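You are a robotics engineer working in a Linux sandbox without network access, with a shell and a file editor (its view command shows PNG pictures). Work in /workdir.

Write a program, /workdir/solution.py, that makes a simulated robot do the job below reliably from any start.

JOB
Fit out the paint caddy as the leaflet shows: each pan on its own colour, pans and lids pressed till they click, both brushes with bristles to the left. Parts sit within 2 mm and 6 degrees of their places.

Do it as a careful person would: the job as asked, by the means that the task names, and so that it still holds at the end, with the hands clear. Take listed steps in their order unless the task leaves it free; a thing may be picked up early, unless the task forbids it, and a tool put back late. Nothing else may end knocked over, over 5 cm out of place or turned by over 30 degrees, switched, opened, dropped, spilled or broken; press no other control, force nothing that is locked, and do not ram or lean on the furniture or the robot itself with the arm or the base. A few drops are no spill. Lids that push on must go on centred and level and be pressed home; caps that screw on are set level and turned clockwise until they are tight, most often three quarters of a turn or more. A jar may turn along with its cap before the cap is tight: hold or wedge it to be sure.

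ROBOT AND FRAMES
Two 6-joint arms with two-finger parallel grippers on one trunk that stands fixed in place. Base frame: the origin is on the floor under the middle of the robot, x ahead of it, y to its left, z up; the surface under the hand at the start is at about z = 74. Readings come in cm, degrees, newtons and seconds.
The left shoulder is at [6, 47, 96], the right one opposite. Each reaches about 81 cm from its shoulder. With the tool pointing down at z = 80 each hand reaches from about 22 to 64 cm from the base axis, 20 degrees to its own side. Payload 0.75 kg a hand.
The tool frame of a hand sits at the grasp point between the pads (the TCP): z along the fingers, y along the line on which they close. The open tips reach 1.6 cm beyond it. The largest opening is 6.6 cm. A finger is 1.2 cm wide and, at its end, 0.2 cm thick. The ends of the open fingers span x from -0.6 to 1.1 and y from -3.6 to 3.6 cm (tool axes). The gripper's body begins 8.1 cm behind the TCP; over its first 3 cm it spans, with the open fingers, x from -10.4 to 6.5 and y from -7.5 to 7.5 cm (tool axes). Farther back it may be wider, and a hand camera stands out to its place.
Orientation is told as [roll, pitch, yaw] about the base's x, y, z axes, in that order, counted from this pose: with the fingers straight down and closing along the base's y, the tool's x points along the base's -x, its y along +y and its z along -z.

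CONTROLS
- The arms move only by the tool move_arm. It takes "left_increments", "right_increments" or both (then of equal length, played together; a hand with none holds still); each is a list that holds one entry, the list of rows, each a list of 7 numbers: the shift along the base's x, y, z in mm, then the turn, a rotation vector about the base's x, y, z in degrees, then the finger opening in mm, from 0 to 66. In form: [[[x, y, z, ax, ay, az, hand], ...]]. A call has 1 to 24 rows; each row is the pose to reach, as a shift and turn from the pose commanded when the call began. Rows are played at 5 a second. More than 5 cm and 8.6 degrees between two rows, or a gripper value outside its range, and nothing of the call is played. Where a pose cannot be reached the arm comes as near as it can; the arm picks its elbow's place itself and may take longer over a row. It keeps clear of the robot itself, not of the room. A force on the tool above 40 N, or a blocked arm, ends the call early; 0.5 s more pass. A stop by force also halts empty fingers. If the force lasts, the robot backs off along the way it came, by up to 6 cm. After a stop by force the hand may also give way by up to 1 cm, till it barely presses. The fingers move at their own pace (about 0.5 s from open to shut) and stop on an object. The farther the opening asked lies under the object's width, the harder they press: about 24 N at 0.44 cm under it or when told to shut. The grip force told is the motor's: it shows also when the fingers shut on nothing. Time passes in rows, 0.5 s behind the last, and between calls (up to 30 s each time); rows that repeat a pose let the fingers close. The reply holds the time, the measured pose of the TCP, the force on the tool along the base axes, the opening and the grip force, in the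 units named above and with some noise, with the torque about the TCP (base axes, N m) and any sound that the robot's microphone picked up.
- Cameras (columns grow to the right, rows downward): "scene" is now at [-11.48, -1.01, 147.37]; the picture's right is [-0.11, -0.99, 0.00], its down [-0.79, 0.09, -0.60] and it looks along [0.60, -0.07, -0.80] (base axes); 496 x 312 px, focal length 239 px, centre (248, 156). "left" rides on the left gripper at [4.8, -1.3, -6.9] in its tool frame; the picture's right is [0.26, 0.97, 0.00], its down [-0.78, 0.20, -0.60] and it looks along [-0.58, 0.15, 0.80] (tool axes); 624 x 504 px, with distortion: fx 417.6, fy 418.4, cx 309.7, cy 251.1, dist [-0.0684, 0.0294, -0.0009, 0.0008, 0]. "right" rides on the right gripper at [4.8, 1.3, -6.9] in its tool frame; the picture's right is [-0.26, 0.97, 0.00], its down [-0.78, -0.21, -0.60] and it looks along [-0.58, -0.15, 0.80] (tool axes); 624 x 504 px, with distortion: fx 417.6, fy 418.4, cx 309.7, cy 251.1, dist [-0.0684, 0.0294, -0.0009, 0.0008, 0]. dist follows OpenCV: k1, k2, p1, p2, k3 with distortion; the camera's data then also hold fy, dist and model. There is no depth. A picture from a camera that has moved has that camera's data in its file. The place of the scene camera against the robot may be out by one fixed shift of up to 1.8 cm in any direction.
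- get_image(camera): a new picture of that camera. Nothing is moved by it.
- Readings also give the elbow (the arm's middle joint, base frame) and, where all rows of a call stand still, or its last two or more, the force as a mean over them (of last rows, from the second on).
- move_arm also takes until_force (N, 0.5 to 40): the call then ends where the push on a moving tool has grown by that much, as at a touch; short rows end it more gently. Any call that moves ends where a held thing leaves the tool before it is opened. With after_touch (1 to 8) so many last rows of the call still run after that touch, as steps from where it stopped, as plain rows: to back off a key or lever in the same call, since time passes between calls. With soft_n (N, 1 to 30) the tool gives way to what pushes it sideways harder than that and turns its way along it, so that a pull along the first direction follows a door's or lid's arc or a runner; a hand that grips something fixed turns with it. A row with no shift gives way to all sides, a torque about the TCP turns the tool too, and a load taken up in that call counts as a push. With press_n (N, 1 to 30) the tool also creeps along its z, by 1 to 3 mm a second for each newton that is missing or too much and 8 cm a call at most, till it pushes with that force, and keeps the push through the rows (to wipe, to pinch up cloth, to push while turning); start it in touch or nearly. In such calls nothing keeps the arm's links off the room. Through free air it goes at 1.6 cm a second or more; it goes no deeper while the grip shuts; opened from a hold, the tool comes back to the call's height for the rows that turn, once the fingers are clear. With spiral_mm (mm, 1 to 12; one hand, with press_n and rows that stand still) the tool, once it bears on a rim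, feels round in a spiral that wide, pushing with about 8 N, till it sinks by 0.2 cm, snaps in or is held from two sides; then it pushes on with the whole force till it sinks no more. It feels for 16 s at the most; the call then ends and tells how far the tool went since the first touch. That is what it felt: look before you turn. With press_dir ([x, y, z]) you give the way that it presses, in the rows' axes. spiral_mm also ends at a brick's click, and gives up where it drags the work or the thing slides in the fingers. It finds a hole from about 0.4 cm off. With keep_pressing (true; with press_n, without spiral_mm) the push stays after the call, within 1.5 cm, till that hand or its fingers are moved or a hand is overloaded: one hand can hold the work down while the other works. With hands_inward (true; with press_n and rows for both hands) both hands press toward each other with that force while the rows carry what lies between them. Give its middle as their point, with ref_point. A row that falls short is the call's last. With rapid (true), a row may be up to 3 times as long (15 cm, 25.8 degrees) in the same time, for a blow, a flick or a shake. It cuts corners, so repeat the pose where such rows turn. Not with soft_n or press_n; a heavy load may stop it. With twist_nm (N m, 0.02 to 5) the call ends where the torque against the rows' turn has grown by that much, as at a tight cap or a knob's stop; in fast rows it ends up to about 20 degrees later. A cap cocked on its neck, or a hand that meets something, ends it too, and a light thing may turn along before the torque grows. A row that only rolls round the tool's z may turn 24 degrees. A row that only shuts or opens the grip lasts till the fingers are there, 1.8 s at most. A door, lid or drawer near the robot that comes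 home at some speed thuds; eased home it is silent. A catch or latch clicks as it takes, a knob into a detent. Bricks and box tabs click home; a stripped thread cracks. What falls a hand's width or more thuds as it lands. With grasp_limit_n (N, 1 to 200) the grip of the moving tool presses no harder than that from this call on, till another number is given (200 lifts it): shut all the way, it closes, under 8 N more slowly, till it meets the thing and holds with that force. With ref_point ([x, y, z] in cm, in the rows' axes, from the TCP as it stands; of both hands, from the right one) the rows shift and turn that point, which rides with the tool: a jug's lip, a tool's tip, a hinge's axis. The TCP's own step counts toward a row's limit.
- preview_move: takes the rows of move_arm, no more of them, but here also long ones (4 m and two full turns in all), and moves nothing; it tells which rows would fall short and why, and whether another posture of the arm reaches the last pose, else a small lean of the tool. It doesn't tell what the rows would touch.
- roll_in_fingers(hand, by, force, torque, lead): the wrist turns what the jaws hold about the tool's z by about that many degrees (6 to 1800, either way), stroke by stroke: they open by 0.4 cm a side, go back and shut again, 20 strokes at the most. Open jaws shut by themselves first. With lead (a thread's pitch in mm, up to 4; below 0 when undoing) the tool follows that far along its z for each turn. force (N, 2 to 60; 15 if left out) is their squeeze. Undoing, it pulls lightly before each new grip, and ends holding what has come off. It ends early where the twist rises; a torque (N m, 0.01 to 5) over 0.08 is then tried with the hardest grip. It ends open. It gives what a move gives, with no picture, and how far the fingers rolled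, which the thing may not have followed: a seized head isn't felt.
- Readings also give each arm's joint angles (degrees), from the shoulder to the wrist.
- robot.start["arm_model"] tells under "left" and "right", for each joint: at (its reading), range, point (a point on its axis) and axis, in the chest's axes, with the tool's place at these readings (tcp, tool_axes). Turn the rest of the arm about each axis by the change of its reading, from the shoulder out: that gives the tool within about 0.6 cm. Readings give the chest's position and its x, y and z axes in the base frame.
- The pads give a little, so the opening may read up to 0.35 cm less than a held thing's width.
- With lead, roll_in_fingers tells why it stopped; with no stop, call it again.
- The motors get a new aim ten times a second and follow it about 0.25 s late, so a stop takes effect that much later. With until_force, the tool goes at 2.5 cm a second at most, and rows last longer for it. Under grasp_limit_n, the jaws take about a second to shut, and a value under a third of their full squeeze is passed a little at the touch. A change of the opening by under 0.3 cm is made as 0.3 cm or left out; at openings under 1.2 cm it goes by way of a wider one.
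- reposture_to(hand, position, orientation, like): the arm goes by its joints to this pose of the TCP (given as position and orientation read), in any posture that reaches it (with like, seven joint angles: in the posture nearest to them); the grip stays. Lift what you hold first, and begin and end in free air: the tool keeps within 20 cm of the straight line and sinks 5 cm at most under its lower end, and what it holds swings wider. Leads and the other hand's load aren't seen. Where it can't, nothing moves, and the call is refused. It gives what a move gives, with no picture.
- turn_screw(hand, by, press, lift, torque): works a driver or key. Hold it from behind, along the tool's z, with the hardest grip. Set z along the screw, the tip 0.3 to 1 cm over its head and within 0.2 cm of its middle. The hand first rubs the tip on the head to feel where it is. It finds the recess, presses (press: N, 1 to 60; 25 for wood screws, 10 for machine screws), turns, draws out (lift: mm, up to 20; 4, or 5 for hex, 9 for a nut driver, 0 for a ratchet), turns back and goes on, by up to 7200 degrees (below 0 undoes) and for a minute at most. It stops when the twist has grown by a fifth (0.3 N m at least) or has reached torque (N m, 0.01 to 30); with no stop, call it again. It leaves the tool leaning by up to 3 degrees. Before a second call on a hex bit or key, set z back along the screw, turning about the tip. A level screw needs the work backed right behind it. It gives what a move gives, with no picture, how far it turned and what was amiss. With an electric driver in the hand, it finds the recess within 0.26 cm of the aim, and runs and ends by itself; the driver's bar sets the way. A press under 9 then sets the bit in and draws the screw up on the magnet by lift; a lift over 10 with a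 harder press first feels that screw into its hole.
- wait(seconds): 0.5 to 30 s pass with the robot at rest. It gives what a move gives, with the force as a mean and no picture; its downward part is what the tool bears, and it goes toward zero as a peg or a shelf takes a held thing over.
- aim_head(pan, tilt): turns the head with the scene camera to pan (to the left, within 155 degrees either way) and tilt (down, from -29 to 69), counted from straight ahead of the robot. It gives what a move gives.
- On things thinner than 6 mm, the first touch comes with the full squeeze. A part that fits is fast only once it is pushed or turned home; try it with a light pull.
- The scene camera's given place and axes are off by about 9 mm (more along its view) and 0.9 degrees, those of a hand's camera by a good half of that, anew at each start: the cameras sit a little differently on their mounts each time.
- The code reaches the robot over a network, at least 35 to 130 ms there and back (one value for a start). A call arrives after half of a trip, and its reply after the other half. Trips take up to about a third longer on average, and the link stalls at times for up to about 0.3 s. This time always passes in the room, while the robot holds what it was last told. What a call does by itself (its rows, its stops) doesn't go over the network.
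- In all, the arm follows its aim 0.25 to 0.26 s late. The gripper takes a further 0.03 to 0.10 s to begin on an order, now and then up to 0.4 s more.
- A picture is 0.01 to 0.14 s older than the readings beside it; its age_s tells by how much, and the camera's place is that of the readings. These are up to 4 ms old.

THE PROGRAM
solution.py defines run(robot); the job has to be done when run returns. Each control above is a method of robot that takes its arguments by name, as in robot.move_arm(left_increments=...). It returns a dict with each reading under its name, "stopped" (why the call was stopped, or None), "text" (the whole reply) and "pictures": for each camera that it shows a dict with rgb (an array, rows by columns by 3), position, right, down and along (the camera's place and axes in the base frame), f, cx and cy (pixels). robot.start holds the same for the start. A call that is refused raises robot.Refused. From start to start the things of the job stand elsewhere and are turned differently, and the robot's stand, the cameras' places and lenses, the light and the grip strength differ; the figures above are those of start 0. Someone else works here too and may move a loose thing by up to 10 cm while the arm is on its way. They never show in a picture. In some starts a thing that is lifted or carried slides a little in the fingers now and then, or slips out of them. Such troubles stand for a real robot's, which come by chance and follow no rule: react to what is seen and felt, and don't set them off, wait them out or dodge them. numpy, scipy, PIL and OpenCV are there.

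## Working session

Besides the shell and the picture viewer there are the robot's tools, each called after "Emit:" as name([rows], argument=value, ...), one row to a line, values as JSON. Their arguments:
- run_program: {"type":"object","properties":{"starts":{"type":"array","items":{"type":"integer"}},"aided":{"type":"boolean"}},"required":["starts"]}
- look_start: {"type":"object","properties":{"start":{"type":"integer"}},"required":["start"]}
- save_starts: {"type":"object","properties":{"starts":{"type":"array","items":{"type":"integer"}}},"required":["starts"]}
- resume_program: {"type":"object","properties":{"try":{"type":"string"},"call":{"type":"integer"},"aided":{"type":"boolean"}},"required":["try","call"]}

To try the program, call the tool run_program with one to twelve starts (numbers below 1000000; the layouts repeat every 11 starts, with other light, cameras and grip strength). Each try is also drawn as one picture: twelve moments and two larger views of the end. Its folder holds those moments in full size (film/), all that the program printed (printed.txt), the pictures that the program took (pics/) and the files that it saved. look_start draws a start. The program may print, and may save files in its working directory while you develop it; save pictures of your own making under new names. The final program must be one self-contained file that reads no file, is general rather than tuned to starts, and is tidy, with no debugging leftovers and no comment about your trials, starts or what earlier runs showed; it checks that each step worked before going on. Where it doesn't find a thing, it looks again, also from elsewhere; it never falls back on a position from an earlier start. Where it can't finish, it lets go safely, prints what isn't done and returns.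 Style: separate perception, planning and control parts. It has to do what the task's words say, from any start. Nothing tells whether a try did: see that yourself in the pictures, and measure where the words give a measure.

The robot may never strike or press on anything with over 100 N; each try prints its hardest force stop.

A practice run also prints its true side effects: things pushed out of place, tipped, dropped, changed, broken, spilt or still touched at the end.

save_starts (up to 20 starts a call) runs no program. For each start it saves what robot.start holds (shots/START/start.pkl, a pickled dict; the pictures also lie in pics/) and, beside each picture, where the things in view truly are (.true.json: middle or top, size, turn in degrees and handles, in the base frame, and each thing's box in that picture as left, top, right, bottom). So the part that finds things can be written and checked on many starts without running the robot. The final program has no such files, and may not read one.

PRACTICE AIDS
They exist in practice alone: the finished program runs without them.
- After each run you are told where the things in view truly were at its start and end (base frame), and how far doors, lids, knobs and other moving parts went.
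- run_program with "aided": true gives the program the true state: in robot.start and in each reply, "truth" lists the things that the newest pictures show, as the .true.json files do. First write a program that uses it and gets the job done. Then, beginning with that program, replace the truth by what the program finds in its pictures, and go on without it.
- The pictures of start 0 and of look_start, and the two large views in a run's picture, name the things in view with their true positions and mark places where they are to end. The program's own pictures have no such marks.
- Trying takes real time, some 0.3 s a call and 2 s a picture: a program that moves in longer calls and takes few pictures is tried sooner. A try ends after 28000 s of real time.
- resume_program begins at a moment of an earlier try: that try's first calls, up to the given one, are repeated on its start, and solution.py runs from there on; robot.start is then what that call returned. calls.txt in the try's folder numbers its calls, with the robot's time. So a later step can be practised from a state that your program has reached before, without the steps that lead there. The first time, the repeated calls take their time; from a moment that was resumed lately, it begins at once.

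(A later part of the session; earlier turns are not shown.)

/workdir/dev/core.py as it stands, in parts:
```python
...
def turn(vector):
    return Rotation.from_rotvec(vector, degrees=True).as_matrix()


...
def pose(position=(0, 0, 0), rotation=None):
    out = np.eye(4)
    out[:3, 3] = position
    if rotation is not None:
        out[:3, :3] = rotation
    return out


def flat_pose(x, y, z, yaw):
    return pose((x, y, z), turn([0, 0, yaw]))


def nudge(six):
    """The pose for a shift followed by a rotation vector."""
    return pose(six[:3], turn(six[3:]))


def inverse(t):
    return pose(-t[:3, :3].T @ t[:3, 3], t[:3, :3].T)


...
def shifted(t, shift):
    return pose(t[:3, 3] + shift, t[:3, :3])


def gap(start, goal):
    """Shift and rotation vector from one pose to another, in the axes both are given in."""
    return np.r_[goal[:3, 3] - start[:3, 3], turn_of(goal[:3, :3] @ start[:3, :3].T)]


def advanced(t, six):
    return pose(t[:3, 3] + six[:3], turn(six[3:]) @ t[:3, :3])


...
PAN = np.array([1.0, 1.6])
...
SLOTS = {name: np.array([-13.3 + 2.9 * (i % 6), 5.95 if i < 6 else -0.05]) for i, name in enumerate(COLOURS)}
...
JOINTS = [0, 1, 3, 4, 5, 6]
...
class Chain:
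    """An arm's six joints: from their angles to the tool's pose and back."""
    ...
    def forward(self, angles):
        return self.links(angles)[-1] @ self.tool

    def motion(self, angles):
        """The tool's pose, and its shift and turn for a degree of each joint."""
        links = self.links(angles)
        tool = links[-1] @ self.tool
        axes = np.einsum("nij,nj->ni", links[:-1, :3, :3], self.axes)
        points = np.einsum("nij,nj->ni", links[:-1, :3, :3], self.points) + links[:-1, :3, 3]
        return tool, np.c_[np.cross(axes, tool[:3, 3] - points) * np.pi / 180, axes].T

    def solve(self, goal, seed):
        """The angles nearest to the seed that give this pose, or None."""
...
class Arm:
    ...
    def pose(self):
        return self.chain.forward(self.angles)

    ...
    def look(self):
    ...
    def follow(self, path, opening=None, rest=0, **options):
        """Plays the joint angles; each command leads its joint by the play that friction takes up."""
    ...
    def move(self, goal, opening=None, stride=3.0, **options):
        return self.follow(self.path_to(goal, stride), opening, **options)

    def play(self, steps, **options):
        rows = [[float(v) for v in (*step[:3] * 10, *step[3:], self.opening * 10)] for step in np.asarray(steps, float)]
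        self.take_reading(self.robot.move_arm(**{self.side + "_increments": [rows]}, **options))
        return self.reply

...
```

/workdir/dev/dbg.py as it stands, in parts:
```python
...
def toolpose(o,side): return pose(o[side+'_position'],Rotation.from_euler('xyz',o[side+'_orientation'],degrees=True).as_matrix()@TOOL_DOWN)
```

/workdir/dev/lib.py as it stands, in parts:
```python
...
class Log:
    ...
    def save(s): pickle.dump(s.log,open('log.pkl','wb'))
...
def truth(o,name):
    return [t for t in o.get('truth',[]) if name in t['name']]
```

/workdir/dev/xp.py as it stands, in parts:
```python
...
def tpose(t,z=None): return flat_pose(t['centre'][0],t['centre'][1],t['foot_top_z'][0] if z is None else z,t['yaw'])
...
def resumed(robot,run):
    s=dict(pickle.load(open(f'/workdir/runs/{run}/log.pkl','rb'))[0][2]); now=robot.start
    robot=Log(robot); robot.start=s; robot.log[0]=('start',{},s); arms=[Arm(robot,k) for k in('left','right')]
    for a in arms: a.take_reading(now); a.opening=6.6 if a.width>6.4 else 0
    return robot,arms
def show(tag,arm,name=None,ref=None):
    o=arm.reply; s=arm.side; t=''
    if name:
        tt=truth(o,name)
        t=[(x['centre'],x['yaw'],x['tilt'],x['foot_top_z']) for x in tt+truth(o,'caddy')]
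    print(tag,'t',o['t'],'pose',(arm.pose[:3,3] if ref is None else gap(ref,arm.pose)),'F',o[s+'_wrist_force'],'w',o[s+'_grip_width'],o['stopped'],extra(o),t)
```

```bash
cd /workdir && cat > tmp/an8.py <<'E'
import sys; sys.path.insert(0,'/workdir/dev')
from dbg import *
log=pickle.load(open('runs/008_start9/log.pkl','rb'))
for side in('left','right'):
    K=Chain(log[0][2],side); D=[]; prev=toolpose(log[0][2],side); print(side,log[0][2][side+'_position'],log[0][2][side+'_orientation'])
    for n,kw,o in log[1:]:
        if n!='move_arm' or o['cmd'][0]!=side: continue
        rows=np.array(kw[side+'_increments'][0]); _,p,R=o['cmd']; q=np.array(o[side+'_joint angles'])[JOINTS]
        end=pose(p,R); qc=K.solve(end,q); qr=K.solve(toolpose(o,side),q)
        if len(rows)>3:
            r=rows[-2]; b=K.solve(advanced(prev,np.r_[r[:3]/10,r[3:6]]),qc); v=qc-b
            if np.abs(v).max()>.5: D.append((end,qr,v))
        prev=end
    def err(x): return np.array([K.solve(shifted(e@nudge(np.r_[0,0,0,x[3:6]]),x[:3]),qr)-qr for e,qr,v in D])
    S=np.array([np.tanh(v*10) for e,qr,v in D]); G=np.array([K.motion(qr)[1][2] for e,qr,v in D])
    def res(x): return np.r_[(err(x)-S*x[6:12]-G*x[12:18]).ravel(),x[12:18]*.1,x[:3]*.3]
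    r=least_squares(res,np.zeros(18)); print(r.x,r.fun[:6*len(D)].reshape(-1,6).std(0))
    for (e,qr,v),y,z in zip(D,err(r.x),r.fun[:6*len(D)].reshape(-1,6)): print(v.round(1),qr.round(),y,z)
E
python3 tmp/an8.py
```

```text
left [31.92, 15.14, 106.78] [0.7, 0.5, -0.2]
[-0.05 -0.06  0.65  0.88 -0.72  0.04  0.07  0.8   0.53  0.25  0.22  0.3   0.    1.02  1.12  0.29  0.51  0.  ] [0.19 0.21 0.33 0.2  0.27 0.31]
[-0.1  0.9 -0.2  0.  -0.8 -5.3] [ 50.  24.  76.   1.  81. -40.] [-0.08  0.01 -1.14 -0.06 -0.   -0.38] [-0.05  0.04 -0.07 -0.15  0.21 -0.08]
[ 0.   0.  -0.1 -0.1  0.   5.3] [51. 23. 77. -2. 79. 51.] [ 0.15 -0.25 -0.51 -0.07 -0.14  0.16] [ 0.12  0.49  0.37  0.14 -0.23 -0.14]
[-0.8 -0.6  5.8 -0.1 -5.2 -5.8] [ 46.  11. 120.   0.  49.  16.] [-0.3  -1.36  0.05  0.29 -0.45 -0.69] [-0.22  0.05 -0.04  0.42 -0.23 -0.39]
[ 2.8  3.  -6.8 -0.   3.7  2.8] [59. 21. 97.  0. 61. 29.] [ 0.1   0.06 -1.31 -0.2   0.37  0.46] [ 0.02  0.02 -0.26 -0.1   0.15  0.16]
[-0.1 -0.5  1.5 -1.6 -2.9 -3.7] [ 60.  18. 108. -14.  41.  -5.] [-0.09 -1.74  0.13 -0.23 -0.42 -0.15] [-0.03 -0.15  0.17  0.03 -0.16  0.15]
[-0.4  2.2 -5.3  0.9  4.  -6.3] [ 58.  26.  88.  -9.  56. -32.] [ 0.05 -0.27 -1.1   0.12  0.45 -0.07] [ 0.12 -0.18  0.04 -0.11  0.26  0.23]
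[ 1.5  0.2  1.5 -4.5 -2.1 11. ] [ 72.  20. 117. -23.  20.  70.] [ 0.01 -0.25  0.01 -0.02 -0.34 -0.08] [-0.06 -0.2   0.03  0.24 -0.06 -0.38]
[ -0.2   4.8 -10.3   1.1   7.3   3.1] [ 73.  47.  55. -10.  73.  97.] [-0.04  0.   -1.63  0.1   0.72  0.07] [ 0.03  0.22 -0.48 -0.13  0.51 -0.23]
[-1.9  1.5 -2.1  1.1  1.3 -7. ] [58. 52. 51.  0. 73. 47.] [ 0.04 -0.29 -0.7   0.18 -0.22 -0.42] [ 0.11 -0.06  0.43 -0.07 -0.43 -0.12]
[ 3.6 -1.5  1.3 -1.7  0.8  2.8] [ 82.  32.  78. -11.  65.  65.] [ 0.07 -1.77 -0.26 -0.48  0.25  0.18] [ 0.   -0.06 -0.21 -0.22  0.05 -0.12]
[-2.9  2.1 -4.7  2.3  5.8 -5.8] [62. 36. 62. 10. 88. 21.] [ 0.18 -0.21 -0.88  0.32  0.15 -0.38] [ 0.25 -0.11  0.19  0.06 -0.09 -0.08]
[-0.1 -3.2  6.6 -1.1 -6.6 -3.2] [ 62.   8. 116.   2.  41.  -6.] [ 0.33 -1.53  0.06 -0.49 -0.31  0.36] [ 0.39 -0.02  0.11 -0.25 -0.05  0.67]
[ 0.2  1.7 -2.4 -0.9 -0.3  6.3] [62. 40. 81. 10. 31. 87.] [ 0.21  0.11 -1.53 -0.43  0.09  0.65] [ 0.14  0.36 -0.31 -0.19  0.39  0.35]
[ 1.1 -1.   0.4 -1.3  2.  -3.2] [70. 23. 89.  2. 63. 31.] [ 0.23 -1.7  -0.08 -0.14 -0.11 -0.14] [ 0.16 -0.07 -0.03  0.1  -0.31  0.16]
[-0.2  4.  -6.7 -1.1  3.3  4.4] [ 69.  51.  50. -12.  76.  82.] [-0.09 -0.04 -1.73 -0.02  0.56  0.03] [-0.02  0.19 -0.6   0.25  0.35 -0.27]
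[ -2.   -1.4   2.3   5.6   0.8 -12.1] [ 51.  11. 120.  28.  31. -41.] [ 0.08 -1.52 -0.13  0.02  0.17  0.11] [ 0.15  0.01 -0.08 -0.24 -0.01  0.41]
[ -0.6   7.7 -14.8  -2.1   8.3  -3.6] [ 43.  52.  44.   4.  78. -63.] [-0.06  0.19 -2.21 -0.11  0.9  -0.48] [ 0.01  0.44 -1.05  0.13  0.7  -0.18]
[ 1.7 -1.8  2.9 -1.7 -2.   7.7] [55. 22. 97.  0. 43.  3.] [ 0.28 -1.78 -0.02 -0.55 -0.53  0.91] [ 0.2  -0.11  0.09 -0.3  -0.26  0.61]
[-0.6  2.7 -5.   0.2  2.9 -5.5] [  40.   52.   47.   14.   67. -113.] [ 0.08 -0.35 -0.9   0.28 -0.15 -0.14] [ 0.15 -0.05  0.31  0.02 -0.33  0.16]
[ 1.   0.4 -0.9 -0.7  1.3  6.6] [57. 44. 63. -3. 59. -4.] [ 0.15 -0.27 -1.12 -0.16  0.12  0.47] [ 0.08 -0.02  0.08  0.09 -0.06  0.17]
[ 0.4  1.  -1.8  0.9  1.2  5.5] [69. 58. 35. -1. 87. 96.] [-0.03 -0.52 -0.56  0.35 -0.15 -0.08] [-0.1  -0.27  0.56  0.11 -0.37 -0.38]
[-0.4 -1.   2.2 -0.4 -2.2 -5.1] [ 65.  41.  72. -12.  58.  19.] [ 0.08 -1.92 -0.26 -0.33 -0.34 -0.17] [ 0.15 -0.15 -0.19 -0.07 -0.09  0.13]
[-1.  -0.2  0.6  2.4 -0.7 -8.2] [ 55.  32.  92.   1.  35. -79.] [-0.13 -1.71 -0.25  0.7  -0.21 -0.82] [-0.06  0.01 -0.16  0.45  0.08 -0.52]
[ 0.3 -0.1 -0.3  1.1  1.8  4.9] [64. 29. 88. -1. 62. -1.] [ 0.06 -1.78 -1.05  0.39  0.2   0.2 ] [-0.01 -0.28  0.02  0.14 -0.01 -0.1 ]
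[ -5.2  -1.    1.3   4.6  -1.  -11.7] [ 37.  15. 108.  14.  46. -58.] [ 0.27 -1.37 -0.02  0.6  -0.53 -0.45] [ 0.34  0.19  0.02  0.34 -0.27 -0.15]
[  1.    7.4 -13.5  -1.6   7.7  -2. ] [ 42.  42.  63.   6.  71. -63.] [ 0.25 -0.39 -0.65 -0.08  0.01 -0.12] [ 0.18 -0.2   0.49  0.16 -0.2   0.18]
[ 3.4  2.2 -2.8 -1.4  2.4  3.6] [ 63.  47.  60.  -5.  75. -40.] [-0.02 -0.37 -0.94 -0.28  0.21  0.57] [-0.09 -0.21  0.14 -0.03 -0.02  0.27]
[ 0.5  0.5 -0.9 -0.3  0.1  6. ] [70. 52. 52. -6. 71. 66.] [ 0.13 -0.37 -0.89 -0.01 -0.02  0.36] [ 0.05 -0.13  0.25  0.24 -0.17  0.06]
[-5.9 -3.8  1.7  0.2  2.7 -5.5] [ 33. -17. 121.   1.  75.  33.] [-0.77 -0.84  0.17  0.19 -0.18 -0.87] [-0.69  0.42  0.21 -0.04 -0.4  -0.57]
right [26.82, -10.69, 106.61] [-0.7, 0.4, 0.3]
[-0.08 -0.03  0.79 -0.94 -0.54 -0.05  0.1   0.85  0.5   0.2   0.3   0.19  0.    1.45  0.71  0.2   0.18  0.  ] [0.13 0.18 0.24 0.22 0.21 0.24]
[-2.1  3.7 -1.5  0.3  5.  -6.9] [  23.   15.  125.   89.   57. -134.] [-0.11 -0.15 -0.79  0.14  0.43  0.07] [-0.01  0.01  0.03 -0.1   0.1   0.25]
[-0.5  0.7 -1.5 -1.3  4.1  3.8] [ 26. -16. 119.   2.  77.  24.] [-0.07 -0.05 -0.96 -0.37  0.32  0.42] [ 0.02 -0.22 -0.1  -0.17  0.02  0.24]
[-0.1  1.4 -0.2  2.9 -1.6 -8.1] [ 41.   2. 128.  10.  29. -89.] [-0.05 -0.23 -0.64  0.34 -0.56 -0.25] [ 0.01 -0.14  0.22  0.14 -0.24 -0.06]
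[ 1.   1.  -1.8  0.9  1.3  5.8] [ 81.  15. 105. -10.  54.  80.] [ 0.27 -0.4  -0.74  0.04  0.16  0.29] [ 0.17 -0.19  0.11 -0.15 -0.13  0.11]
[-1.   3.8 -6.7  0.9  2.9  3.4] [ 72.  37.  67.  -3.  69. 101.] [ 0.03 -0.51 -0.81  0.07  0.14  0.48] [ 0.13  0.02  0.08 -0.13 -0.15  0.29]
[-3.2  1.6  0.5  2.  -0.9 -1.2] [60. 41. 74.  5. 63. 97.] [ 0.12 -0.43  0.16  0.21 -0.26 -0.15] [0.22 0.05 0.01 0.   0.04 0.04]
[ 0.2 -1.  -2.1  0.4  5.  -3.9] [60. 36. 67.  7. 82. 80.] [ 0.33 -2.37 -0.35  0.26 -0.   -0.01] [ 0.24 -0.24  0.49  0.05 -0.3   0.18]
[-1.2 -1.1  2.1  0.3 -1.9 -6.6] [50. 20. 96.  4. 60.  6.] [-0.04 -1.75 -0.13  0.14 -0.03 -0.25] [ 0.06  0.22 -0.27 -0.06  0.27 -0.06]
[-1.9  1.8  0.4  1.7  0.5 -8.3] [ 30.  14. 109.  17.  50. -85.] [-0.02 -0.22 -0.13  0.2   0.36 -0.24] [ 0.08 -0.03 -0.29 -0.01  0.07 -0.05]
[ 2.3  1.3 -2.5 -1.2  2.8  7.9] [ 53.  18.  99.  -0.  59. -12.] [-0.01 -0.1  -1.2  -0.21  0.52  0.24] [-0.11  0.13 -0.35 -0.01  0.23  0.05]
[-0.5  3.6 -5.9 -0.2  2.2 -5.6] [ 46.  51.  53.  -3.  73. -74.] [-0.07 -0.2  -1.48 -0.09  0.89 -0.33] [ 0.03  0.4  -0.6   0.1   0.59 -0.14]
[-2.3 -5.2  6.8  5.7 -2.9 -9.2] [  37.   12.  111.   16.   40. -111.] [-0.02 -1.82  0.12  0.17 -0.12 -0.21] [ 0.07  0.12  0.01 -0.04  0.19 -0.02]
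[-0.3  5.  -6.8 -0.5  4.7  4.6] [ 36.  36.  83.  11.  59. -85.] [-0.25 -0.31 -1.06 -0.09  0.59 -0.  ] [-0.15  0.1  -0.22  0.1   0.3  -0.19]
[ 1.8 -1.   1.4 -0.4 -1.8  7.2] [ 52.  19. 108.  20.  36.  -9.] [ 0.22 -2.02  0.2   0.   -0.27  0.12] [ 0.12 -0.01  0.07  0.19  0.04 -0.06]
[ 2.1  0.5 -1.3 -2.4  1.8  9.1] [ 82.  16. 108. -21.  34. 122.] [-0.05 -0.34 -1.04  0.26  0.44 -0.61] [-0.14 -0.   -0.14  0.47  0.17 -0.79]
[-1.2  1.  -1.3  0.5  2.1 -6.5] [ 61.  21. 103.  16.  44.  13.] [ 0.05 -0.32 -0.88  0.07  0.41  0.03] [ 0.15 -0.01 -0.02 -0.14  0.13  0.22]
[-0.2  0.9 -1.  -1.7  0.9 -4.5] [ 54.  35.  85.   2.  66. -45.] [-0.16 -0.44 -0.79 -0.21  0.2  -0.29] [-0.07 -0.13  0.01 -0.01 -0.11 -0.1 ]
[-0.3 -3.9  1.3 -2.1  2.4  4.6] [ 53.  17.  94.  -7.  73. -26.] [-0.12 -1.75  0.04 -0.11  0.35  0.23] [-0.02  0.15 -0.13  0.1   0.05  0.04]
[ 0.8  0.9  0.2 -1.9 -2.3  7.3] [ 59.  26. 104.  -6.  33.  61.] [ 0.35 -0.3   0.16 -0.77 -0.58  0.63] [ 0.26  0.06  0.03 -0.56 -0.27  0.44]
[-1.1  0.3 -1.1  0.   1.1 -6.3] [ 30.  26.  92.  10.  51. -88.] [ 0.08 -0.6  -0.55 -0.21  0.22 -0.2 ] [ 0.17 -0.21  0.33 -0.29 -0.06 -0.02]
[  1.   -1.4   7.2  17.1  -5.5 -18.6] [  34.   15.  125.   44.   22. -128.] [ 0.05 -1.94  0.33  0.84 -0.11 -0.26] [-0.04 -0.07  0.16  0.63  0.2  -0.07]
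[ 3.4  4.6 -8.5 -4.2  7.4  8.2] [ 57.  32.  94.  -8.  40. -49.] [ 0.09 -0.48 -0.82 -0.28  0.26  0.22] [-0.   -0.06  0.04 -0.07 -0.03  0.03]
[ 0.3  0.1 -0.4  1.2  0.5  5.1] [69. 39. 76.  0. 67. 65.] [ 0.27 -0.4  -0.92  0.07  0.26  0.45] [ 0.17  0.11 -0.09 -0.13 -0.04  0.27]
[-1.2  0.5 -1.   0.5  0.5 -6.8] [ 54.  41.  70.   5.  67. -17.] [-0.02 -0.53 -0.6   0.29  0.   -0.3 ] [ 0.08 -0.05  0.24  0.08 -0.29 -0.11]
[-0.8  1.8 -3.6  0.1  2.2 -5.6] [ 43.  57.  40.   8.  86. -93.] [ 0.12 -0.52 -0.86  0.06  0.26 -0.01] [ 0.21  0.08 -0.   -0.1  -0.04  0.18]
[-0.9 -1.5  1.4 -0.3 -0.9 -6.2] [  39.   49.   48.    4.   82. -123.] [ 0.05 -2.8   0.66 -0.09 -0.46 -0.41] [ 0.15 -0.51  0.53  0.1  -0.16 -0.22]
[ 1.6 -1.2  1.6 -0.7  1.4  6.6] [ 54.  25.  84.  -9.  78. -57.] [ 0.18 -1.91 -0.12 -0.24  0.45  0.41] [ 0.09  0.06 -0.3  -0.03  0.15  0.22]
[-0.9  0.9 -0.5  0.3 -1.4  3.9] [ 46.  31.  82.  -5.  66. -27.] [-0.17 -0.3  -0.91  0.12  0.2   0.  ] [-0.08  0.08 -0.07 -0.08  0.5  -0.18]
[-1.7 -3.3  2.1  0.3  1.2  3.6] [ 33. -18. 123.  -1.  73.  34.] [-0.42 -1.23  0.28  0.54  0.21 -0.28] [-0.32  0.28  0.15  0.34 -0.09 -0.47]
```

```bash
cd /workdir && cat > solution.py <<'E'
import sys; sys.path.insert(0,'/workdir/dev')
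from xp import *
def through(arm,poses,**kw):
    q=arm.angles; path=[]
    for T in poses: q=arm.chain.solve(T,q); path.append(q)
    return arm.follow(path,**kw)
def run(robot):
    o=robot.start
    robot,(L,A)=resumed(robot,'009_start9')
    try:
        L.offsets,L.mount,C=pickle.load(open('/workdir/runs/009_start9/cal.pkl','rb'))
        L.move(shifted(L.pose,[0,0,1])); L.look(); o=robot.log[-1][2]
        t=truth(o,'white')[0]; H=inverse(L.pose)@flat_pose(*t['centre'][:2],t['foot_top_z'][0],5); print(H)
        rng=np.random.default_rng(0)
        for k in range(12):
            L.look(); c=truth(robot.log[-1][2],'caddy')[0]; C=tpose(c,75.8)
            s=np.array([(1,1),(-1,-1),(1,-1),(-1,1)][k%4]); err=rng.uniform(-1,1,3)*[.2,.2,1]
            S=C@flat_pose(*(SLOTS['white']+err[:2]),0,err[2]); a=np.r_[s*PAN,0]
            def at(off,z,w): return S@pose(a+np.r_[s*off,z],turn([-6*s[1]*w,10*s[0]*w,0]))@pose(-a)@inverse(H)
            L.move(at(-.35,1.2,1)); L.move(at(-.35,.4,1),stride=.3); show(f'above {s} {err}',L,'white',at(-.35,.4,1))
            through(L,[at(-.35,z,1) for z in np.linspace(.3,-.6,5)]); show('   down',L,'white',at(0,0,1))
            through(L,[at(o,-.6,1) for o in np.linspace(-.25,.35,6)]); show('   slid',L,'white',at(0,0,1))
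            through(L,[at(.35+.1*u,-.6-.2*u,1-u) for u in np.linspace(.1,1,8)]); show('   level',L,'white',at(0,0,0))
            L.move(shifted(L.pose,[0,0,1.5]),stride=.4)
    finally: robot.save()
E
```

```text
(no output)
```

Emit:
resume_program(try="009_start9", call=74, aided=true)

```text
start 9: the program ran to its end; ended at 212 s after 86 calls; force stops 0; side effects: pc white is still touched; picture: runs/013_start9/film.png
truly, at the start (base frame, cm): paint caddy middle [43.9, -6.1, 75.6], turned 5.0 degrees; steel water cup middle [41.8, -47.2, 75.8], turned -104.0 degrees; china mixing dish middle [34.3, -41.7, 74.9], turned 108.0 degrees; pocket brush middle [64.4, -33.0, 76.0], turned 156.0 degrees; steel water cup middle [51.6, -33.1, 75.8], turned -165.0 degrees; china mixing dish middle [31.5, -28.7, 74.9], turned -88.0 degrees; pocket brush middle [68.5, -34.7, 76.0], turned 156.0 degrees; white paint pan middle [45.9, 39.9, 74.8], turned 176.0 degrees; yellow paint pan middle [29.8, 27.1, 74.8], turned -109.0 degrees; orange paint pan middle [55.6, 22.0, 74.8], turned 152.0 degrees; red paint pan middle [43.7, 9.3, 74.8], turned 23.0 degrees; pink paint pan middle [52.6, 40.2, 74.8], turned -37.0 degrees; purple paint pan middle [49.2, 15.7, 74.8], turned 163.0 degrees; blue paint pan middle [40.2, 16.8, 74.8], turned 0.0 degrees; teal paint pan middle [66.6, 32.6, 74.8], turned 106.0 degrees; green paint pan middle [43.4, 27.2, 74.8], turned 5.0 degrees
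truly, at the end (base frame, cm): paint caddy middle [44.2, -7.1, 75.6], turned 9.0 degrees; steel water cup middle [41.8, -47.2, 75.8], turned -104.0 degrees; china mixing dish middle [34.3, -41.7, 74.9], turned 108.0 degrees; pocket brush middle [64.4, -33.0, 76.0], turned 156.0 degrees; steel water cup middle [51.6, -33.1, 75.8], turned -165.0 degrees; china mixing dish middle [31.5, -28.7, 74.9], turned -88.0 degrees; pocket brush middle [68.5, -34.7, 76.0], turned 156.0 degrees; white paint pan middle [29.5, -2.9, 77.5], turned 9.0 degrees; yellow paint pan middle [29.8, 27.1, 74.8], turned -109.0 degrees; orange paint pan middle [55.6, 22.0, 74.8], turned 152.0 degrees; red paint pan middle [43.7, 9.3, 74.8], turned 23.0 degrees; blue paint pan middle [40.2, 16.8, 74.8], turned 0.0 degrees; teal paint pan middle [66.6, 32.6, 74.8], turned 106.0 degrees; gold paint pan middle [62.1, 18.8, 74.8], turned -154.0 degrees; water cup lid middle [29.4, -21.8, 74.6], turned 80.0 degrees; water cup lid middle [44.3, -22.7, 74.6], turned -105.0 degrees
 75.6], 8.0, 0, [74.0, 77.1])]
   level t 182.0 pose [ 0.29  0.43 -0.62 -0.41 -0.12 -0.38] F [-6.9, 11.8, 3.5] w 3.07 None [] [([30.3, -2.4, 76.3], 8.0, 19, [75.2, 77.4]), ([44.1, -6.7, 75.6], 7.0, 0, [74.0, 77.1])]
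above [-1 -1] [0.19 0.07 0.3 ] t 185.7 pose [ 0.33 -0.03  0.03 -0.35 -0.28 -0.17] F [-2.0, 3.1, 2.3] w 3.07 None [] [([30.6, -2.0, 77.7], 8.0, 11, [76.6, 78.8]), ([44.1, -6.7, 75.6], 7.0, 0, [74.0, 77.1])]
   down t 187.3 pose [ 0.07  0.71 -0.65  0.58  0.07 -0.05] F [0.9, -3.6, 6.9] w 3.07 None [] [([30.0, -1.7, 76.6], 9.0, 12, [75.5, 77.7]), ([44.1, -6.7, 75.6], 7.0, 0, [74.0, 77.2])]
   slid t 189.1 pose [ 0.12 -0.18 -0.7   0.26  0.11  0.46] F [-7.4, 18.7, 4.6] w 3.07 None [] [([30.1, -2.6, 76.5], 9.0, 12, [75.4, 77.7]), ([44.1, -6.7, 75.6], 7.0, 0, [74.0, 77.1])]
   level t 191.3 pose [ 0.05 -0.27 -0.64 -0.17 -0.29  0.62] F [7.5, -10.2, 0.4] w 3.07 None [] [([30.2, -2.6, 76.3], 7.0, 19, [75.2, 77.4]), ([44.0, -6.8, 75.6], 7.0, 0, [74.0, 77.1])]
above [ 1 -1] [ 0.08 -0.04 -0.73] t 195.2 pose [-0.22 -0.17  0.16  0.29  0.1  -0.23] F [-9.3, 16.2, 1.1] w 3.07 None [] [([29.5, -2.7, 77.8], 9.0, 30, [76.5, 79.1]), ([44.0, -6.8, 75.6], 8.0, 0, [74.0, 77.1])]
   down t 196.8 pose [-0.39  0.59 -0.49  0.17  0.29  0.1 ] F [-0.5, 2.7, 9.6] w 3.07 None [] [([29.7, -2.2, 76.8], 10.0, 30, [75.4, 78.1]), ([44.0, -6.8, 75.6], 8.0, 0, [74.0, 77.2])]
   slid t 198.6 pose [ 0.23 -0.4  -0.72  0.13  0.07 -0.4 ] F [-11.3, 19.2, 5.5] w 3.07 None [] [([30.3, -3.2, 76.6], 9.0, 30, [75.2, 77.9]), ([44.1, -7.1, 75.6], 8.0, 0, [74.0, 77.1])]
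   level t 200.8 pose [ 0.28 -0.4  -0.63 -0.04 -0.11 -0.8 ] F [4.0, -10.8, 1.8] w 3.07 None [] [([30.2, -3.1, 76.3], 6.0, 19, [75.2, 77.4]), ([44.1, -7.1, 75.6], 8.0, 0, [74.0, 77.1])]
above [-1  1] [ 0.09  0.01 -0.38] t 204.5 pose [ 0.04  0.19 -0.08  0.26 -0.23 -0.04] F [0.3, -0.7, 2.8] w 3.07 None [] [([30.3, -3.3, 77.6], 7.0, 10, [76.5, 78.6]), ([44.2, -7.1, 75.6], 9.0, 0, [74.0, 77.1])]
   down t 206.2 pose [ 0.41 -0.28 -0.62  0.08  0.16  0.33] F [-0.9, 1.6, 3.0] w 3.07 None [] [([30.2, -3.5, 76.6], 7.0, 11, [75.6, 77.7]), ([44.2, -7.1, 75.6], 9.0, 0, [74.0, 77.1])]
   slid t 207.9 pose [-0.12  0.14 -0.43 -0.55 -0.31 -0.15] F [6.3, -15.0, -3.9] w 3.07 None [] [([29.7, -3.1, 76.8], 7.0, 11, [75.7, 77.9]), ([44.2, -7.1, 75.6], 9.0, 0, [74.0, 77.1])]
   level t 210.2 pose [-0.45  0.2  -0.14 -0.36 -0.1   0.33] F [-6.7, 14.1, 7.9] w 3.07 None [] [([29.6, -3.0, 76.8], 9.0, 19, [75.7, 77.9]), ([44.2, -7.1, 75.6], 9.0, 0, [74.0, 77.2])]
```

```bash
cd /workdir && cut -c1-260 $(ls -d runs/* | tail -1)/printed.txt
```

```text
[[ 1.   -0.    0.   -0.73]
 [-0.   -1.   -0.   -0.08]
 [ 0.    0.   -1.    2.33]
 [ 0.    0.    0.    1.  ]]
above [1 1] [ 0.05 -0.09 -0.92] t 99.9 pose [-0.21 -0.22  0.37 -0.24  0.09 -0.15] F [-6.8, 10.1, 2.4] w 3.07 None [] [([29.7, -1.9, 77.6], 4.0, 11, [76.6, 78.7]), ([43.9, -6.1, 75.6], 5.0, 0, [74.0, 77.1])]
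   down t 101.5 pose [-0.31 -0.18 -0.38  0.04  0.22  0.34] F [2.4, -3.4, 7.7] w 3.07 None [] [([29.9, -1.5, 76.5], 4.0, 13, [75.4, 77.6]), ([43.9, -6.1, 75.6], 5.0, 0, [74.0, 77.2])]
   slid t 103.3 pose [-0.23 -0.17 -0.4  -0.39 -0.11 -0.48] F [6.4, -11.7, -0.6] w 3.07 None [] [([30.0, -1.5, 76.5], 3.0, 13, [75.4, 77.6]), ([43.9, -6.1, 75.6], 5.0, 0, [74.0, 77.1])]
   level t 105.7 pose [ 0.02  0.05 -0.39 -0.71 -0.16 -0.44] F [-8.0, 9.2, 9.2] w 3.07 None [] [([30.1, -1.3, 76.2], 4.0, 2, [75.4, 77.0]), ([43.9, -6.1, 75.6], 5.0, 0, [74.0, 77.2])]
above [-1 -1] [-0.19  0.13  0.83] t 109.5 pose [ 0.45  0.05  0.22 -0.12 -0.12 -0.16] F [-1.9, 2.5, 2.8] w 3.07 None [] [([30.5, -0.8, 77.5], 6.0, 10, [76.5, 78.6]), ([43.9, -6.0, 75.6], 5.0, 0, [74.0, 77.1])]
   down t 111.1 pose [ 0.29  0.75 -0.36  0.63 -0.1   0.23] F [-1.4, 4.6, 10.4] w 3.07 None [] [([30.0, -0.4, 76.6], 6.0, 11, [75.5, 77.7]), ([43.9, -6.0, 75.6], 5.0, 0, [74.0, 77.2])]
   slid t 112.9 pose [ 0.5   0.07 -0.76  0.41  0.06  0.53] F [-6.0, 19.1, 6.6] w 3.1 None [] [([30.1, -1.1, 76.3], 7.0, 8, [75.3, 77.3]), ([43.9, -6.0, 75.6], 4.0, 0, [74.0, 77.1])]
   level t 115.1 pose [ 0.26 -0.28 -0.47 -0.1  -0.47  0.71] F [8.8, -6.5, 4.2] w 3.1 None [] [([30.1, -1.4, 76.2], 6.0, 9, [75.3, 77.2]), ([43.8, -6.1, 75.6], 5.0, 0, [74.0, 77.1])]
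above [ 1 -1] [0.04 0.09 0.09] t 119.2 pose [-0.2  -0.26 -0.02  0.14  0.27 -0.04] F [-8.2, 14.2, 2.1] w 3.1 None [] [([29.4, -1.6, 77.4], 7.0, 21, [76.2, 78.7]), ([43.8, -6.3, 75.6], 6.0, 0, [74.0, 77.1])]
   down t 121.0 pose [-0.64  0.46 -0.37  0.36  0.01 -0.05] F [0.7, -2.7, 10.2] w 3.1 None [] [([29.4, -1.2, 76.7], 7.0, 21, [75.4, 78.0]), ([43.8, -6.3, 75.6], 6.0, 0, [74.0, 77.2])]
   slid t 122.8 pose [ 0.17 -0.37 -0.59  0.09  0.15 -0.47] F [-12.6, 21.1, 6.7] w 3.1 None [] [([30.2, -2.0, 76.5], 7.0, 22, [75.2, 77.8]), ([43.8, -6.4, 75.6], 6.0, 0, [74.0, 77.1])]
   level t 125.0 pose [ 0.22 -0.41 -0.48 -0.01  0.01 -0.29] F [3.1, -5.6, 5.7] w 3.1 None [] [([30.1, -2.0, 76.2], 5.0, 11, [75.3, 77.2]), ([43.9, -6.4, 75.6], 6.0, 0, [74.0, 77.1])]
above [-1  1] [ 0.17  0.13 -0.99] t 128.7 pose [ 0.14  0.15  0.11 -0.13 -0.41  0.03] F [1.4, -1.7, 2.6] w 3.1 None [] [([30.4, -2.1, 77.6], 5.0, 4, [76.7, 78.5]), ([43.9, -6.5, 75.6], 7.0, 0, [74.0, 77.1])]
   down t 130.3 pose [ 0.17 -0.13 -0.71  0.56  0.39  0.14] F [-2.9, 3.6, 2.8] w 3.1 None [] [([30.0, -2.1, 76.4], 5.0, 4, [75.5, 77.2]), ([43.9, -6.5, 75.6], 7.0, 0, [74.0, 77.1])]
   slid t 132.1 pose [-0.06  0.05 -0.41 -0.37 -0.38  0.23] F [8.0, -13.6, -3.6] w 3.1 None [] [([29.8, -1.9, 76.6], 5.0, 5, [75.7, 77.6]), ([43.9, -6.5, 75.6], 7.0, 0, [74.0, 77.1])]
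   level t 134.3 pose [-0.26  0.24 -0.04 -1.11 -0.29  0.15] F [-5.1, 10.7, 9.1] w 3.1 None [] [([29.8, -1.8, 76.7], 6.0, 10, [75.8, 77.7]), ([43.9, -6.5, 75.6], 7.0, 0, [74.0, 77.2])]
above [1 1] [ 0.14 -0.19  0.46] t 138.2 pose [-0.32 -0.09 -0.07  0.23  0.28 -0.14] F [-5.9, 10.1, 3.6] w 3.1 None [] [([29.5, -2.7, 77.4], 5.0, 21, [76.2, 78.6]), ([43.9, -6.5, 75.6], 7.0, 0, [74.0, 77.1])]
   down t 139.8 pose [-0.4  -0.07 -0.37  0.04  0.46 -0.14] F [-8.3, 13.4, 9.3] w 3.1 None [] [([29.8, -2.3, 76.7], 5.0, 21, [75.5, 77.9]), ([43.9, -6.5, 75.6], 7.0, 0, [74.0, 77.1])]
   slid t 141.6 pose [ 0.18 -0.17 -0.4  -0.65 -0.33  0.09] F [3.2, -7.5, -2.0] w 3.07 None [] [([30.3, -2.4, 76.7], 5.0, 22, [75.5, 78.0]), ([43.9, -6.5, 75.6], 7.0, 0, [74.0, 77.1])]
   level t 143.8 pose [ 0.18 -0.02 -0.05 -0.79 -0.58 -0.75] F [-6.7, 11.0, 12.5] w 3.07 None [] [([30.2, -2.4, 76.7], 6.0, 11, [75.8, 77.7]), ([43.9, -6.5, 75.6], 7.0, 0, [74.0, 77.2])]
above [-1 -1] [-0.13  0.15  0.08] t 147.7 pose [ 0.27  0.08  0.03  0.31 -0.08 -0.16] F [-5.8, 12.5, 3.0] w 3.07 None [] [([30.1, -1.7, 77.5], 7.0, 7, [76.5, 78.5]), ([43.9, -6.5, 75.6], 7.0, 0, [74.0, 77.1])]
   down t 149.3 pose [ 0.23  0.45 -0.47 -0.08 -0.47  0.31] F [2.9, -4.0, 8.5] w 3.1 None [] [([29.7, -1.7, 76.7], 8.0, 8, [75.6, 77.7]), ([43.9, -6.5, 75.6], 7.0, 0, [74.0, 77.2])]
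   slid t 151.1 pose [ 0.35 -0.12 -0.49  0.02  0.49  0.42] F [-5.6, 16.7, 6.5] w 3.07 None [] [([29.8, -2.3, 76.7], 8.0, 9, [75.6, 77.7]), ([43.9, -6.5, 75.6], 7.0, 0, [74.0, 77.1])]
   level t 153.3 pose [ 0.24 -0.15 -0.24  0.35 -0.6   1.02] F [6.1, -3.9, 7.1] w 3.07 None [] [([29.9, -2.2, 76.6], 7.0, 14, [75.6, 77.6]), ([43.9, -6.5, 75.6], 7.0, 0, [74.0, 77.1])]
above [ 1 -1] [-0.08 -0.03 -0.94] t 157.6 pose [-0.04 -0.32  0.27 -0.7  -0.23 -0.01] F [-1.9, 4.0, 2.4] w 3.07 None [] [([29.5, -2.3, 77.8], 7.0, 26, [76.6, 79.1]), ([43.9, -6.5, 75.6], 7.0, 0, [74.0, 77.1])]
   down t 159.2 pose [-0.59  0.71 -0.41  0.97  0.58  0.11] F [-7.5, 12.5, 10.5] w 3.07 None [] [([29.3, -1.5, 76.8], 8.0, 27, [75.4, 78.1]), ([43.9, -6.5, 75.6], 7.0, 0, [74.0, 77.2])]
   slid t 160.9 pose [ 0.19 -0.41 -0.7  -0.09 -0.07 -0.45] F [-12.1, 20.6, 8.7] w 3.07 None [] [([30.1, -2.7, 76.5], 8.0, 29, [75.2, 77.9]), ([44.1, -6.8, 75.6], 7.0, 0, [74.0, 77.1])]
   level t 163.2 pose [ 0.29 -0.44 -0.61 -0.   -0.01 -0.62] F [3.2, -8.4, 2.8] w 3.1 None [] [([30.0, -2.6, 76.3], 5.0, 19, [75.2, 77.4]), ([44.1, -6.8, 75.6], 7.0, 0, [74.0, 77.1])]
above [-1  1] [-0.15  0.07  0.29] t 167.1 pose [0.07 0.24 0.03 0.09 0.16 0.55] F [-0.5, 2.8, 3.3] w 3.07 None [] [([30.0, -2.8, 77.7], 7.0, 11, [76.6, 78.7]), ([44.1, -6.9, 75.6], 8.0, 0, [74.0, 77.1])]
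   down t 168.7 pose [ 0.38 -0.35 -0.63 -0.35 -0.19 -0.28] F [-0.8, 0.9, 3.2] w 3.07 None [] [([29.9, -3.1, 76.6], 6.0, 11, [75.5, 77.7]), ([44.1, -6.9, 75.6], 8.0, 0, [74.0, 77.1])]
   slid t 170.5 pose [-0.2   0.13 -0.44 -0.15 -0.32 -0.18] F [6.4, -14.1, -4.9] w 3.07 None [] [([29.4, -2.6, 76.8], 6.0, 10, [75.7, 77.9]), ([44.1, -6.9, 75.6], 8.0, 0, [74.0, 77.1])]
   level t 172.7 pose [-0.46  0.22 -0.14 -0.77 -0.04  0.51] F [-6.8, 12.8, 7.3] w 3.07 None [] [([29.3, -2.6, 76.8], 8.0, 19, [75.7, 77.9]), ([44.1, -6.9, 75.6], 8.0, 0, [74.0, 77.2])]
above [1 1] [ 0.05 -0.05  0.99] t 176.4 pose [-0.   -0.24  0.23 -0.58 -0.03 -0.19] F [-7.3, 12.3, 1.3] w 3.07 None [] [([29.8, -3.4, 77.9], 5.0, 30, [76.6, 79.2]), ([44.1, -6.9, 75.6], 8.0, 0, [74.0, 77.1])]
   down t 178.0 pose [-0.53 -0.16 -0.56  0.25  0.31 -0.12] F [-1.0, 0.6, 5.2] w 3.07 None [] [([29.6, -2.9, 76.7], 6.0, 30, [75.4, 78.0]), ([44.1, -6.9, 75.6], 8.0, 0, [74.0, 77.1])]
   slid t 179.8 pose [ 0.11  0.1  -0.65 -0.06 -0.04 -0.25] F [9.5, -15.9, -5.1] w 3.07 None [] [([30.3, -2.6, 76.6], 5.0, 30, [75.3, 77.9]), ([44.1, -6.9, 75.6], 8.0, 0, [74.0, 77.1])]
   level t 182.0 pose [ 0.29  0.43 -0.62 -0.41 -0.12 -0.38] F [-6.9, 11.8, 3.5] w 3.07 None [] [([30.3, -2.4, 76.3], 8.0, 19, [75.2, 77.4]), ([44.1, -6.7, 75.6], 7.0, 0, [74.0, 77.1])]
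above [-1 -1] [0.19 0.07 0.3 ] t 185.7 pose [ 0.33 -0.03  0.03 -0.35 -0.28 -0.17] F [-2.0, 3.1, 2.3] w 3.07 None [] [([30.6, -2.0, 77.7], 8.0, 11, [76.6, 78.8]), ([44.1, -6.7, 75.6], 7.0, 0, [74.0, 77.1])]
   down t 187.3 pose [ 0.07  0.71 -0.65  0.58  0.07 -0.05] F [0.9, -3.6, 6.9] w 3.07 None [] [([30.0, -1.7, 76.6], 9.0, 12, [75.5, 77.7]), ([44.1, -6.7, 75.6], 7.0, 0, [74.0, 77.2])]
   slid t 189.1 pose [ 0.12 -0.18 -0.7   0.26  0.11  0.46] F [-7.4, 18.7, 4.6] w 3.07 None [] [([30.1, -2.6, 76.5], 9.0, 12, [75.4, 77.7]), ([44.1, -6.7, 75.6], 7.0, 0, [74.0, 77.1])]
   level t 191.3 pose [ 0.05 -0.27 -0.64 -0.17 -0.29  0.62] F [7.5, -10.2, 0.4] w 3.07 None [] [([30.2, -2.6, 76.3], 7.0, 19, [75.2, 77.4]), ([44.0, -6.8, 75.6], 7.0, 0, [74.0, 77.1])]
above [ 1 -1] [ 0.08 -0.04 -0.73] t 195.2 pose [-0.22 -0.17  0.16  0.29  0.1  -0.23] F [-9.3, 16.2, 1.1] w 3.07 None [] [([29.5, -2.7, 77.8], 9.0, 30, [76.5, 79.1]), ([44.0, -6.8, 75.6], 8.0, 0, [74.0, 77.1])]
   down t 196.8 pose [-0.39  0.59 -0.49  0.17  0.29  0.1 ] F [-0.5, 2.7, 9.6] w 3.07 None [] [([29.7, -2.2, 76.8], 10.0, 30, [75.4, 78.1]), ([44.0, -6.8, 75.6], 8.0, 0, [74.0, 77.2])]
   slid t 198.6 pose [ 0.23 -0.4  -0.72  0.13  0.07 -0.4 ] F [-11.3, 19.2, 5.5] w 3.07 None [] [([30.3, -3.2, 76.6], 9.0, 30, [75.2, 77.9]), ([44.1, -7.1, 75.6], 8.0, 0, [74.0, 77.1])]
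   level t 200.8 pose [ 0.28 -0.4  -0.63 -0.04 -0.11 -0.8 ] F [4.0, -10.8, 1.8] w 3.07 None [] [([30.2, -3.1, 76.3], 6.0, 19, [75.2, 77.4]), ([44.1, -7.1, 75.6], 8.0, 0, [74.0, 77.1])]
above [-1  1] [ 0.09  0.01 -0.38] t 204.5 pose [ 0.04  0.19 -0.08  0.26 -0.23 -0.04] F [0.3, -0.7, 2.8] w 3.07 None [] [([30.3, -3.3, 77.6], 7.0, 10, [76.5, 78.6]), ([44.2, -7.1, 75.6], 9.0, 0, [74.0, 77.1])]
   down t 206.2 pose [ 0.41 -0.28 -0.62  0.08  0.16  0.33] F [-0.9, 1.6, 3.0] w 3.07 None [] [([30.2, -3.5, 76.6], 7.0, 11, [75.6, 77.7]), ([44.2, -7.1, 75.6], 9.0, 0, [74.0, 77.1])]
   slid t 207.9 pose [-0.12  0.14 -0.43 -0.55 -0.31 -0.15] F [6.3, -15.0, -3.9] w 3.07 None [] [([29.7, -3.1, 76.8], 7.0, 11, [75.7, 77.9]), ([44.2, -7.1, 75.6], 9.0, 0, [74.0, 77.1])]
   level t 210.2 pose [-0.45  0.2  -0.14 -0.36 -0.1   0.33] F [-6.7, 14.1, 7.9] w 3.07 None [] [([29.6, -3.0, 76.8], 9.0, 19, [75.7, 77.9]), ([44.2, -7.1, 75.6], 9.0, 0, [74.0, 77.2])]
```

```bash
cd /workdir && cat > solution.py <<'E'
import sys; sys.path.insert(0,'/workdir/dev')
from xp import *
def run(robot):
    robot,(L,A)=resumed(robot,'009_start9')
    try:
        L.move(shifted(L.pose,[0,0,3])); L.play([[0,0,1,0,0,0],[0,0,0,0,0,0]]); q0=L.read_angles; G=L.pose
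        def pr(tag): print(tag,L.read_angles-q0,gap(G,L.pose),L.reply['left_wrist_force'])
        for i in range(7): L.play([[0,0,z,0,0,0] for z in (1.5,1.5,1,.5,0)]); pr('down')
        for i in range(7): L.play([[0,0,z,0,0,0] for z in (1.5,1.5,1.2,1,.8,.6,.4,.2,.1,0,0,0)]); pr('down slow')
        def rows(ds): return [gap(G,L.chain.forward(q0+d)) for d in ds]
        d=np.array([.5,-2,1.5,.7,.7,.7])
        for i in range(7): L.play(rows([d*u for u in (1,1,.6,.3,0)])); pr('joint')
        for i in range(7): L.play(rows([d*u for u in (1,1,.8,.6,.4,.3,.2,.1,0,0,0)])); pr('joint slow')
        d=np.array([.5,-1.5,1.2,.6,.6,.6])
        for i in range(7): L.play(rows([d*u*(-1)**k for k,u in enumerate(np.linspace(1,0,20))])); pr('shake')
    finally: robot.save()
E
```

```text
(no output)
```

Emit:
resume_program(try="009_start9", call=74)

```text
start 9: the program ran to its end; ended at 194 s after 37 calls; force stops 0; side effects: pc white is still touched; picture: runs/014_start9/film.png
truly, at the start (base frame, cm): paint caddy middle [43.9, -6.1, 75.6], turned 5.0 degrees; steel water cup middle [41.8, -47.2, 75.8], turned -104.0 degrees; china mixing dish middle [34.3, -41.7, 74.9], turned 108.0 degrees; pocket brush middle [64.4, -33.0, 76.0], turned 156.0 degrees; steel water cup middle [51.6, -33.1, 75.8], turned -165.0 degrees; china mixing dish middle [31.5, -28.7, 74.9], turned -88.0 degrees; pocket brush middle [68.5, -34.7, 76.0], turned 156.0 degrees; white paint pan middle [45.9, 39.9, 74.8], turned 176.0 degrees; yellow paint pan middle [29.8, 27.1, 74.8], turned -109.0 degrees; orange paint pan middle [55.6, 22.0, 74.8], turned 152.0 degrees; red paint pan middle [43.7, 9.3, 74.8], turned 23.0 degrees; pink paint pan middle [52.6,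 40.2, 74.8], turned -37.0 degrees; purple paint pan middle [49.2, 15.7, 74.8], turned 163.0 degrees; blue paint pan middle [40.2, 16.8, 74.8], turned 0.0 degrees; teal paint pan middle [66.6, 32.6, 74.8], turned 106.0 degrees; green paint pan middle [43.4, 27.2, 74.8], turned 5.0 degrees
truly, at the end (base frame, cm): paint caddy middle [43.9, -6.1, 75.6], turned 5.0 degrees; steel water cup middle [41.8, -47.2, 75.8], turned -104.0 degrees; china mixing dish middle [34.3, -41.7, 74.9], turned 108.0 degrees; pocket brush middle [64.4, -33.0, 76.0], turned 156.0 degrees; steel water cup middle [51.6, -33.1, 75.8], turned -165.0 degrees; china mixing dish middle [31.5, -28.7, 74.9], turned -88.0 degrees; pocket brush middle [68.5, -34.7, 76.0], turned 156.0 degrees; white paint pan middle [29.7, -2.0, 80.5], turned 5.0 degrees; yellow paint pan middle [29.8, 27.1, 74.8], turned -109.0 degrees; red paint pan middle [43.7, 9.3, 74.8], turned 23.0 degrees; blue paint pan middle [40.2, 16.8, 74.8], turned 0.0 degrees; teal paint pan middle [66.6, 32.6, 74.8], turned 106.0 degrees; green paint pan middle [43.4, 27.2, 74.8], turned 5.0 degrees; gold paint pan middle [62.1, 18.8, 74.8], turned -154.0 degrees; black paint pan middle [39.7, 33.4, 74.8], turned -42.0 degrees; water cup lid middle [29.4, -21.8, 74.6], turned 80.0 degrees
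15] [ 0.12 -0.14  0.97 -0.67 -0.29 -0.08] [1.5, -2.9, 1.9]
down slow [-0.07 -0.84 -0.75  0.06  0.55 -0.15] [ 0.22 -0.33  1.17 -0.95 -0.42 -0.07] [1.2, -0.9, 2.7]
down slow [-0.05 -0.82 -0.57  0.03  0.45 -0.12] [ 0.19 -0.28  1.06 -0.86 -0.41 -0.07] [1.6, -4.1, 1.0]
down slow [-0.05 -0.84 -0.59  0.03  0.49 -0.12] [ 0.19 -0.28  1.09 -0.86 -0.41 -0.07] [1.9, -3.8, 1.8]
joint [-0.06 -1.2   0.48  0.41  0.25 -0.37] [-0.09 -0.    0.91 -0.62  0.12 -0.18] [-5.3, 8.0, 0.1]
joint [-0.02 -1.25  0.51  0.27  0.32 -0.28] [-0.1   0.03  0.94 -0.51  0.04 -0.18] [-5.6, 10.3, 1.2]
joint [ 0.06 -1.27  0.24  0.12  0.43  0.25] [-0.07 -0.07  1.09 -0.58 -0.18  0.22] [-5.6, 11.1, 1.4]
joint [ 0.01 -1.08 -0.15  0.11  0.64 -0.29] [ 0.01 -0.12  1.1  -0.58 -0.17 -0.28] [-6.4, 10.1, 1.2]
joint [-0.07 -1.29  0.21  0.31  0.56 -0.34] [-0.03 -0.02  1.12 -0.61  0.03 -0.18] [-5.3, 10.4, 2.3]
joint [-0.02 -1.28  0.19  0.12  0.49  0.07] [ 0.   -0.04  1.12 -0.58 -0.17  0.12] [-6.7, 10.9, 1.7]
joint [ 0.11 -1.25 -0.07  0.06  0.59  0.23] [-0.05 -0.17  1.22 -0.67 -0.29  0.12] [-4.8, 9.2, 2.3]
joint slow [ 0.03 -1.24  0.11  0.25  0.48 -0.01] [-0.07 -0.12  1.13 -0.69 -0.09  0.02] [-5.5, 11.8, 0.1]
joint slow [-0.13 -1.33  0.37  0.33  0.13 -0.3 ] [ 0.05 -0.07  1.08 -0.89 -0.11 -0.07] [-6.1, 12.6, 1.7]
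joint slow [ 0.08 -1.3   0.13  0.13  0.26 -0.12] [-0.04 -0.19  1.17 -0.87 -0.31 -0.17] [-3.9, 7.6, 2.2]
joint slow [ 0.02 -1.31  0.13  0.15  0.49  0.11] [-0.03 -0.1   1.18 -0.68 -0.19  0.12] [-4.7, 9.6, 2.0]
joint slow [ 0.03 -1.33  0.42  0.29  0.16  0.16] [-0.09 -0.1   1.06 -0.79 -0.1   0.23] [-5.8, 10.2, 1.5]
joint slow [-0.01 -1.19 -0.11  0.22  0.42 -0.24] [ 0.03 -0.2   1.18 -0.88 -0.21 -0.17] [-6.2, 11.6, 0.1]
joint slow [ 0.04 -1.2  -0.03  0.23  0.36 -0.19] [-0.02 -0.21  1.16 -0.88 -0.21 -0.17] [-7.1, 13.2, 0.5]
shake [ 0.05 -0.92 -0.26 -0.11  0.29 -0.18] [ 0.1  -0.23  1.   -0.74 -0.5  -0.28] [-3.2, 5.5, -0.5]
shake [ 0.05 -0.8  -0.14 -0.08  0.27  0.1 ] [ 0.06 -0.16  0.83 -0.56 -0.37  0.02] [1.8, -3.9, 0.1]
shake [-0.07 -0.77  0.3   0.12 -0.12 -0.4 ] [ 0.06 -0.05  0.58 -0.58 -0.17 -0.28] [-1.5, 3.7, -0.3]
shake [-0.04 -0.59 -0.29  0.02  0.25 -0.02] [ 0.12 -0.17  0.7  -0.57 -0.27  0.02] [-0.5, 0.4, -0.3]
shake [ 0.03 -0.58 -0.02  0.08  0.1  -0.17] [ 0.   -0.13  0.56 -0.48 -0.16 -0.18] [-3.5, 6.9, -1.9]
shake [-0.02 -0.57 -0.04  0.16 -0.08 -0.15] [ 0.06 -0.18  0.56 -0.68 -0.19 -0.08] [-0.2, -0.9, -1.7]
shake [-0.02 -0.61  0.11  0.04  0.09 -0.22] [ 0.03 -0.05  0.52 -0.38 -0.15 -0.19] [-0.1, -0.3, -1.3]
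```

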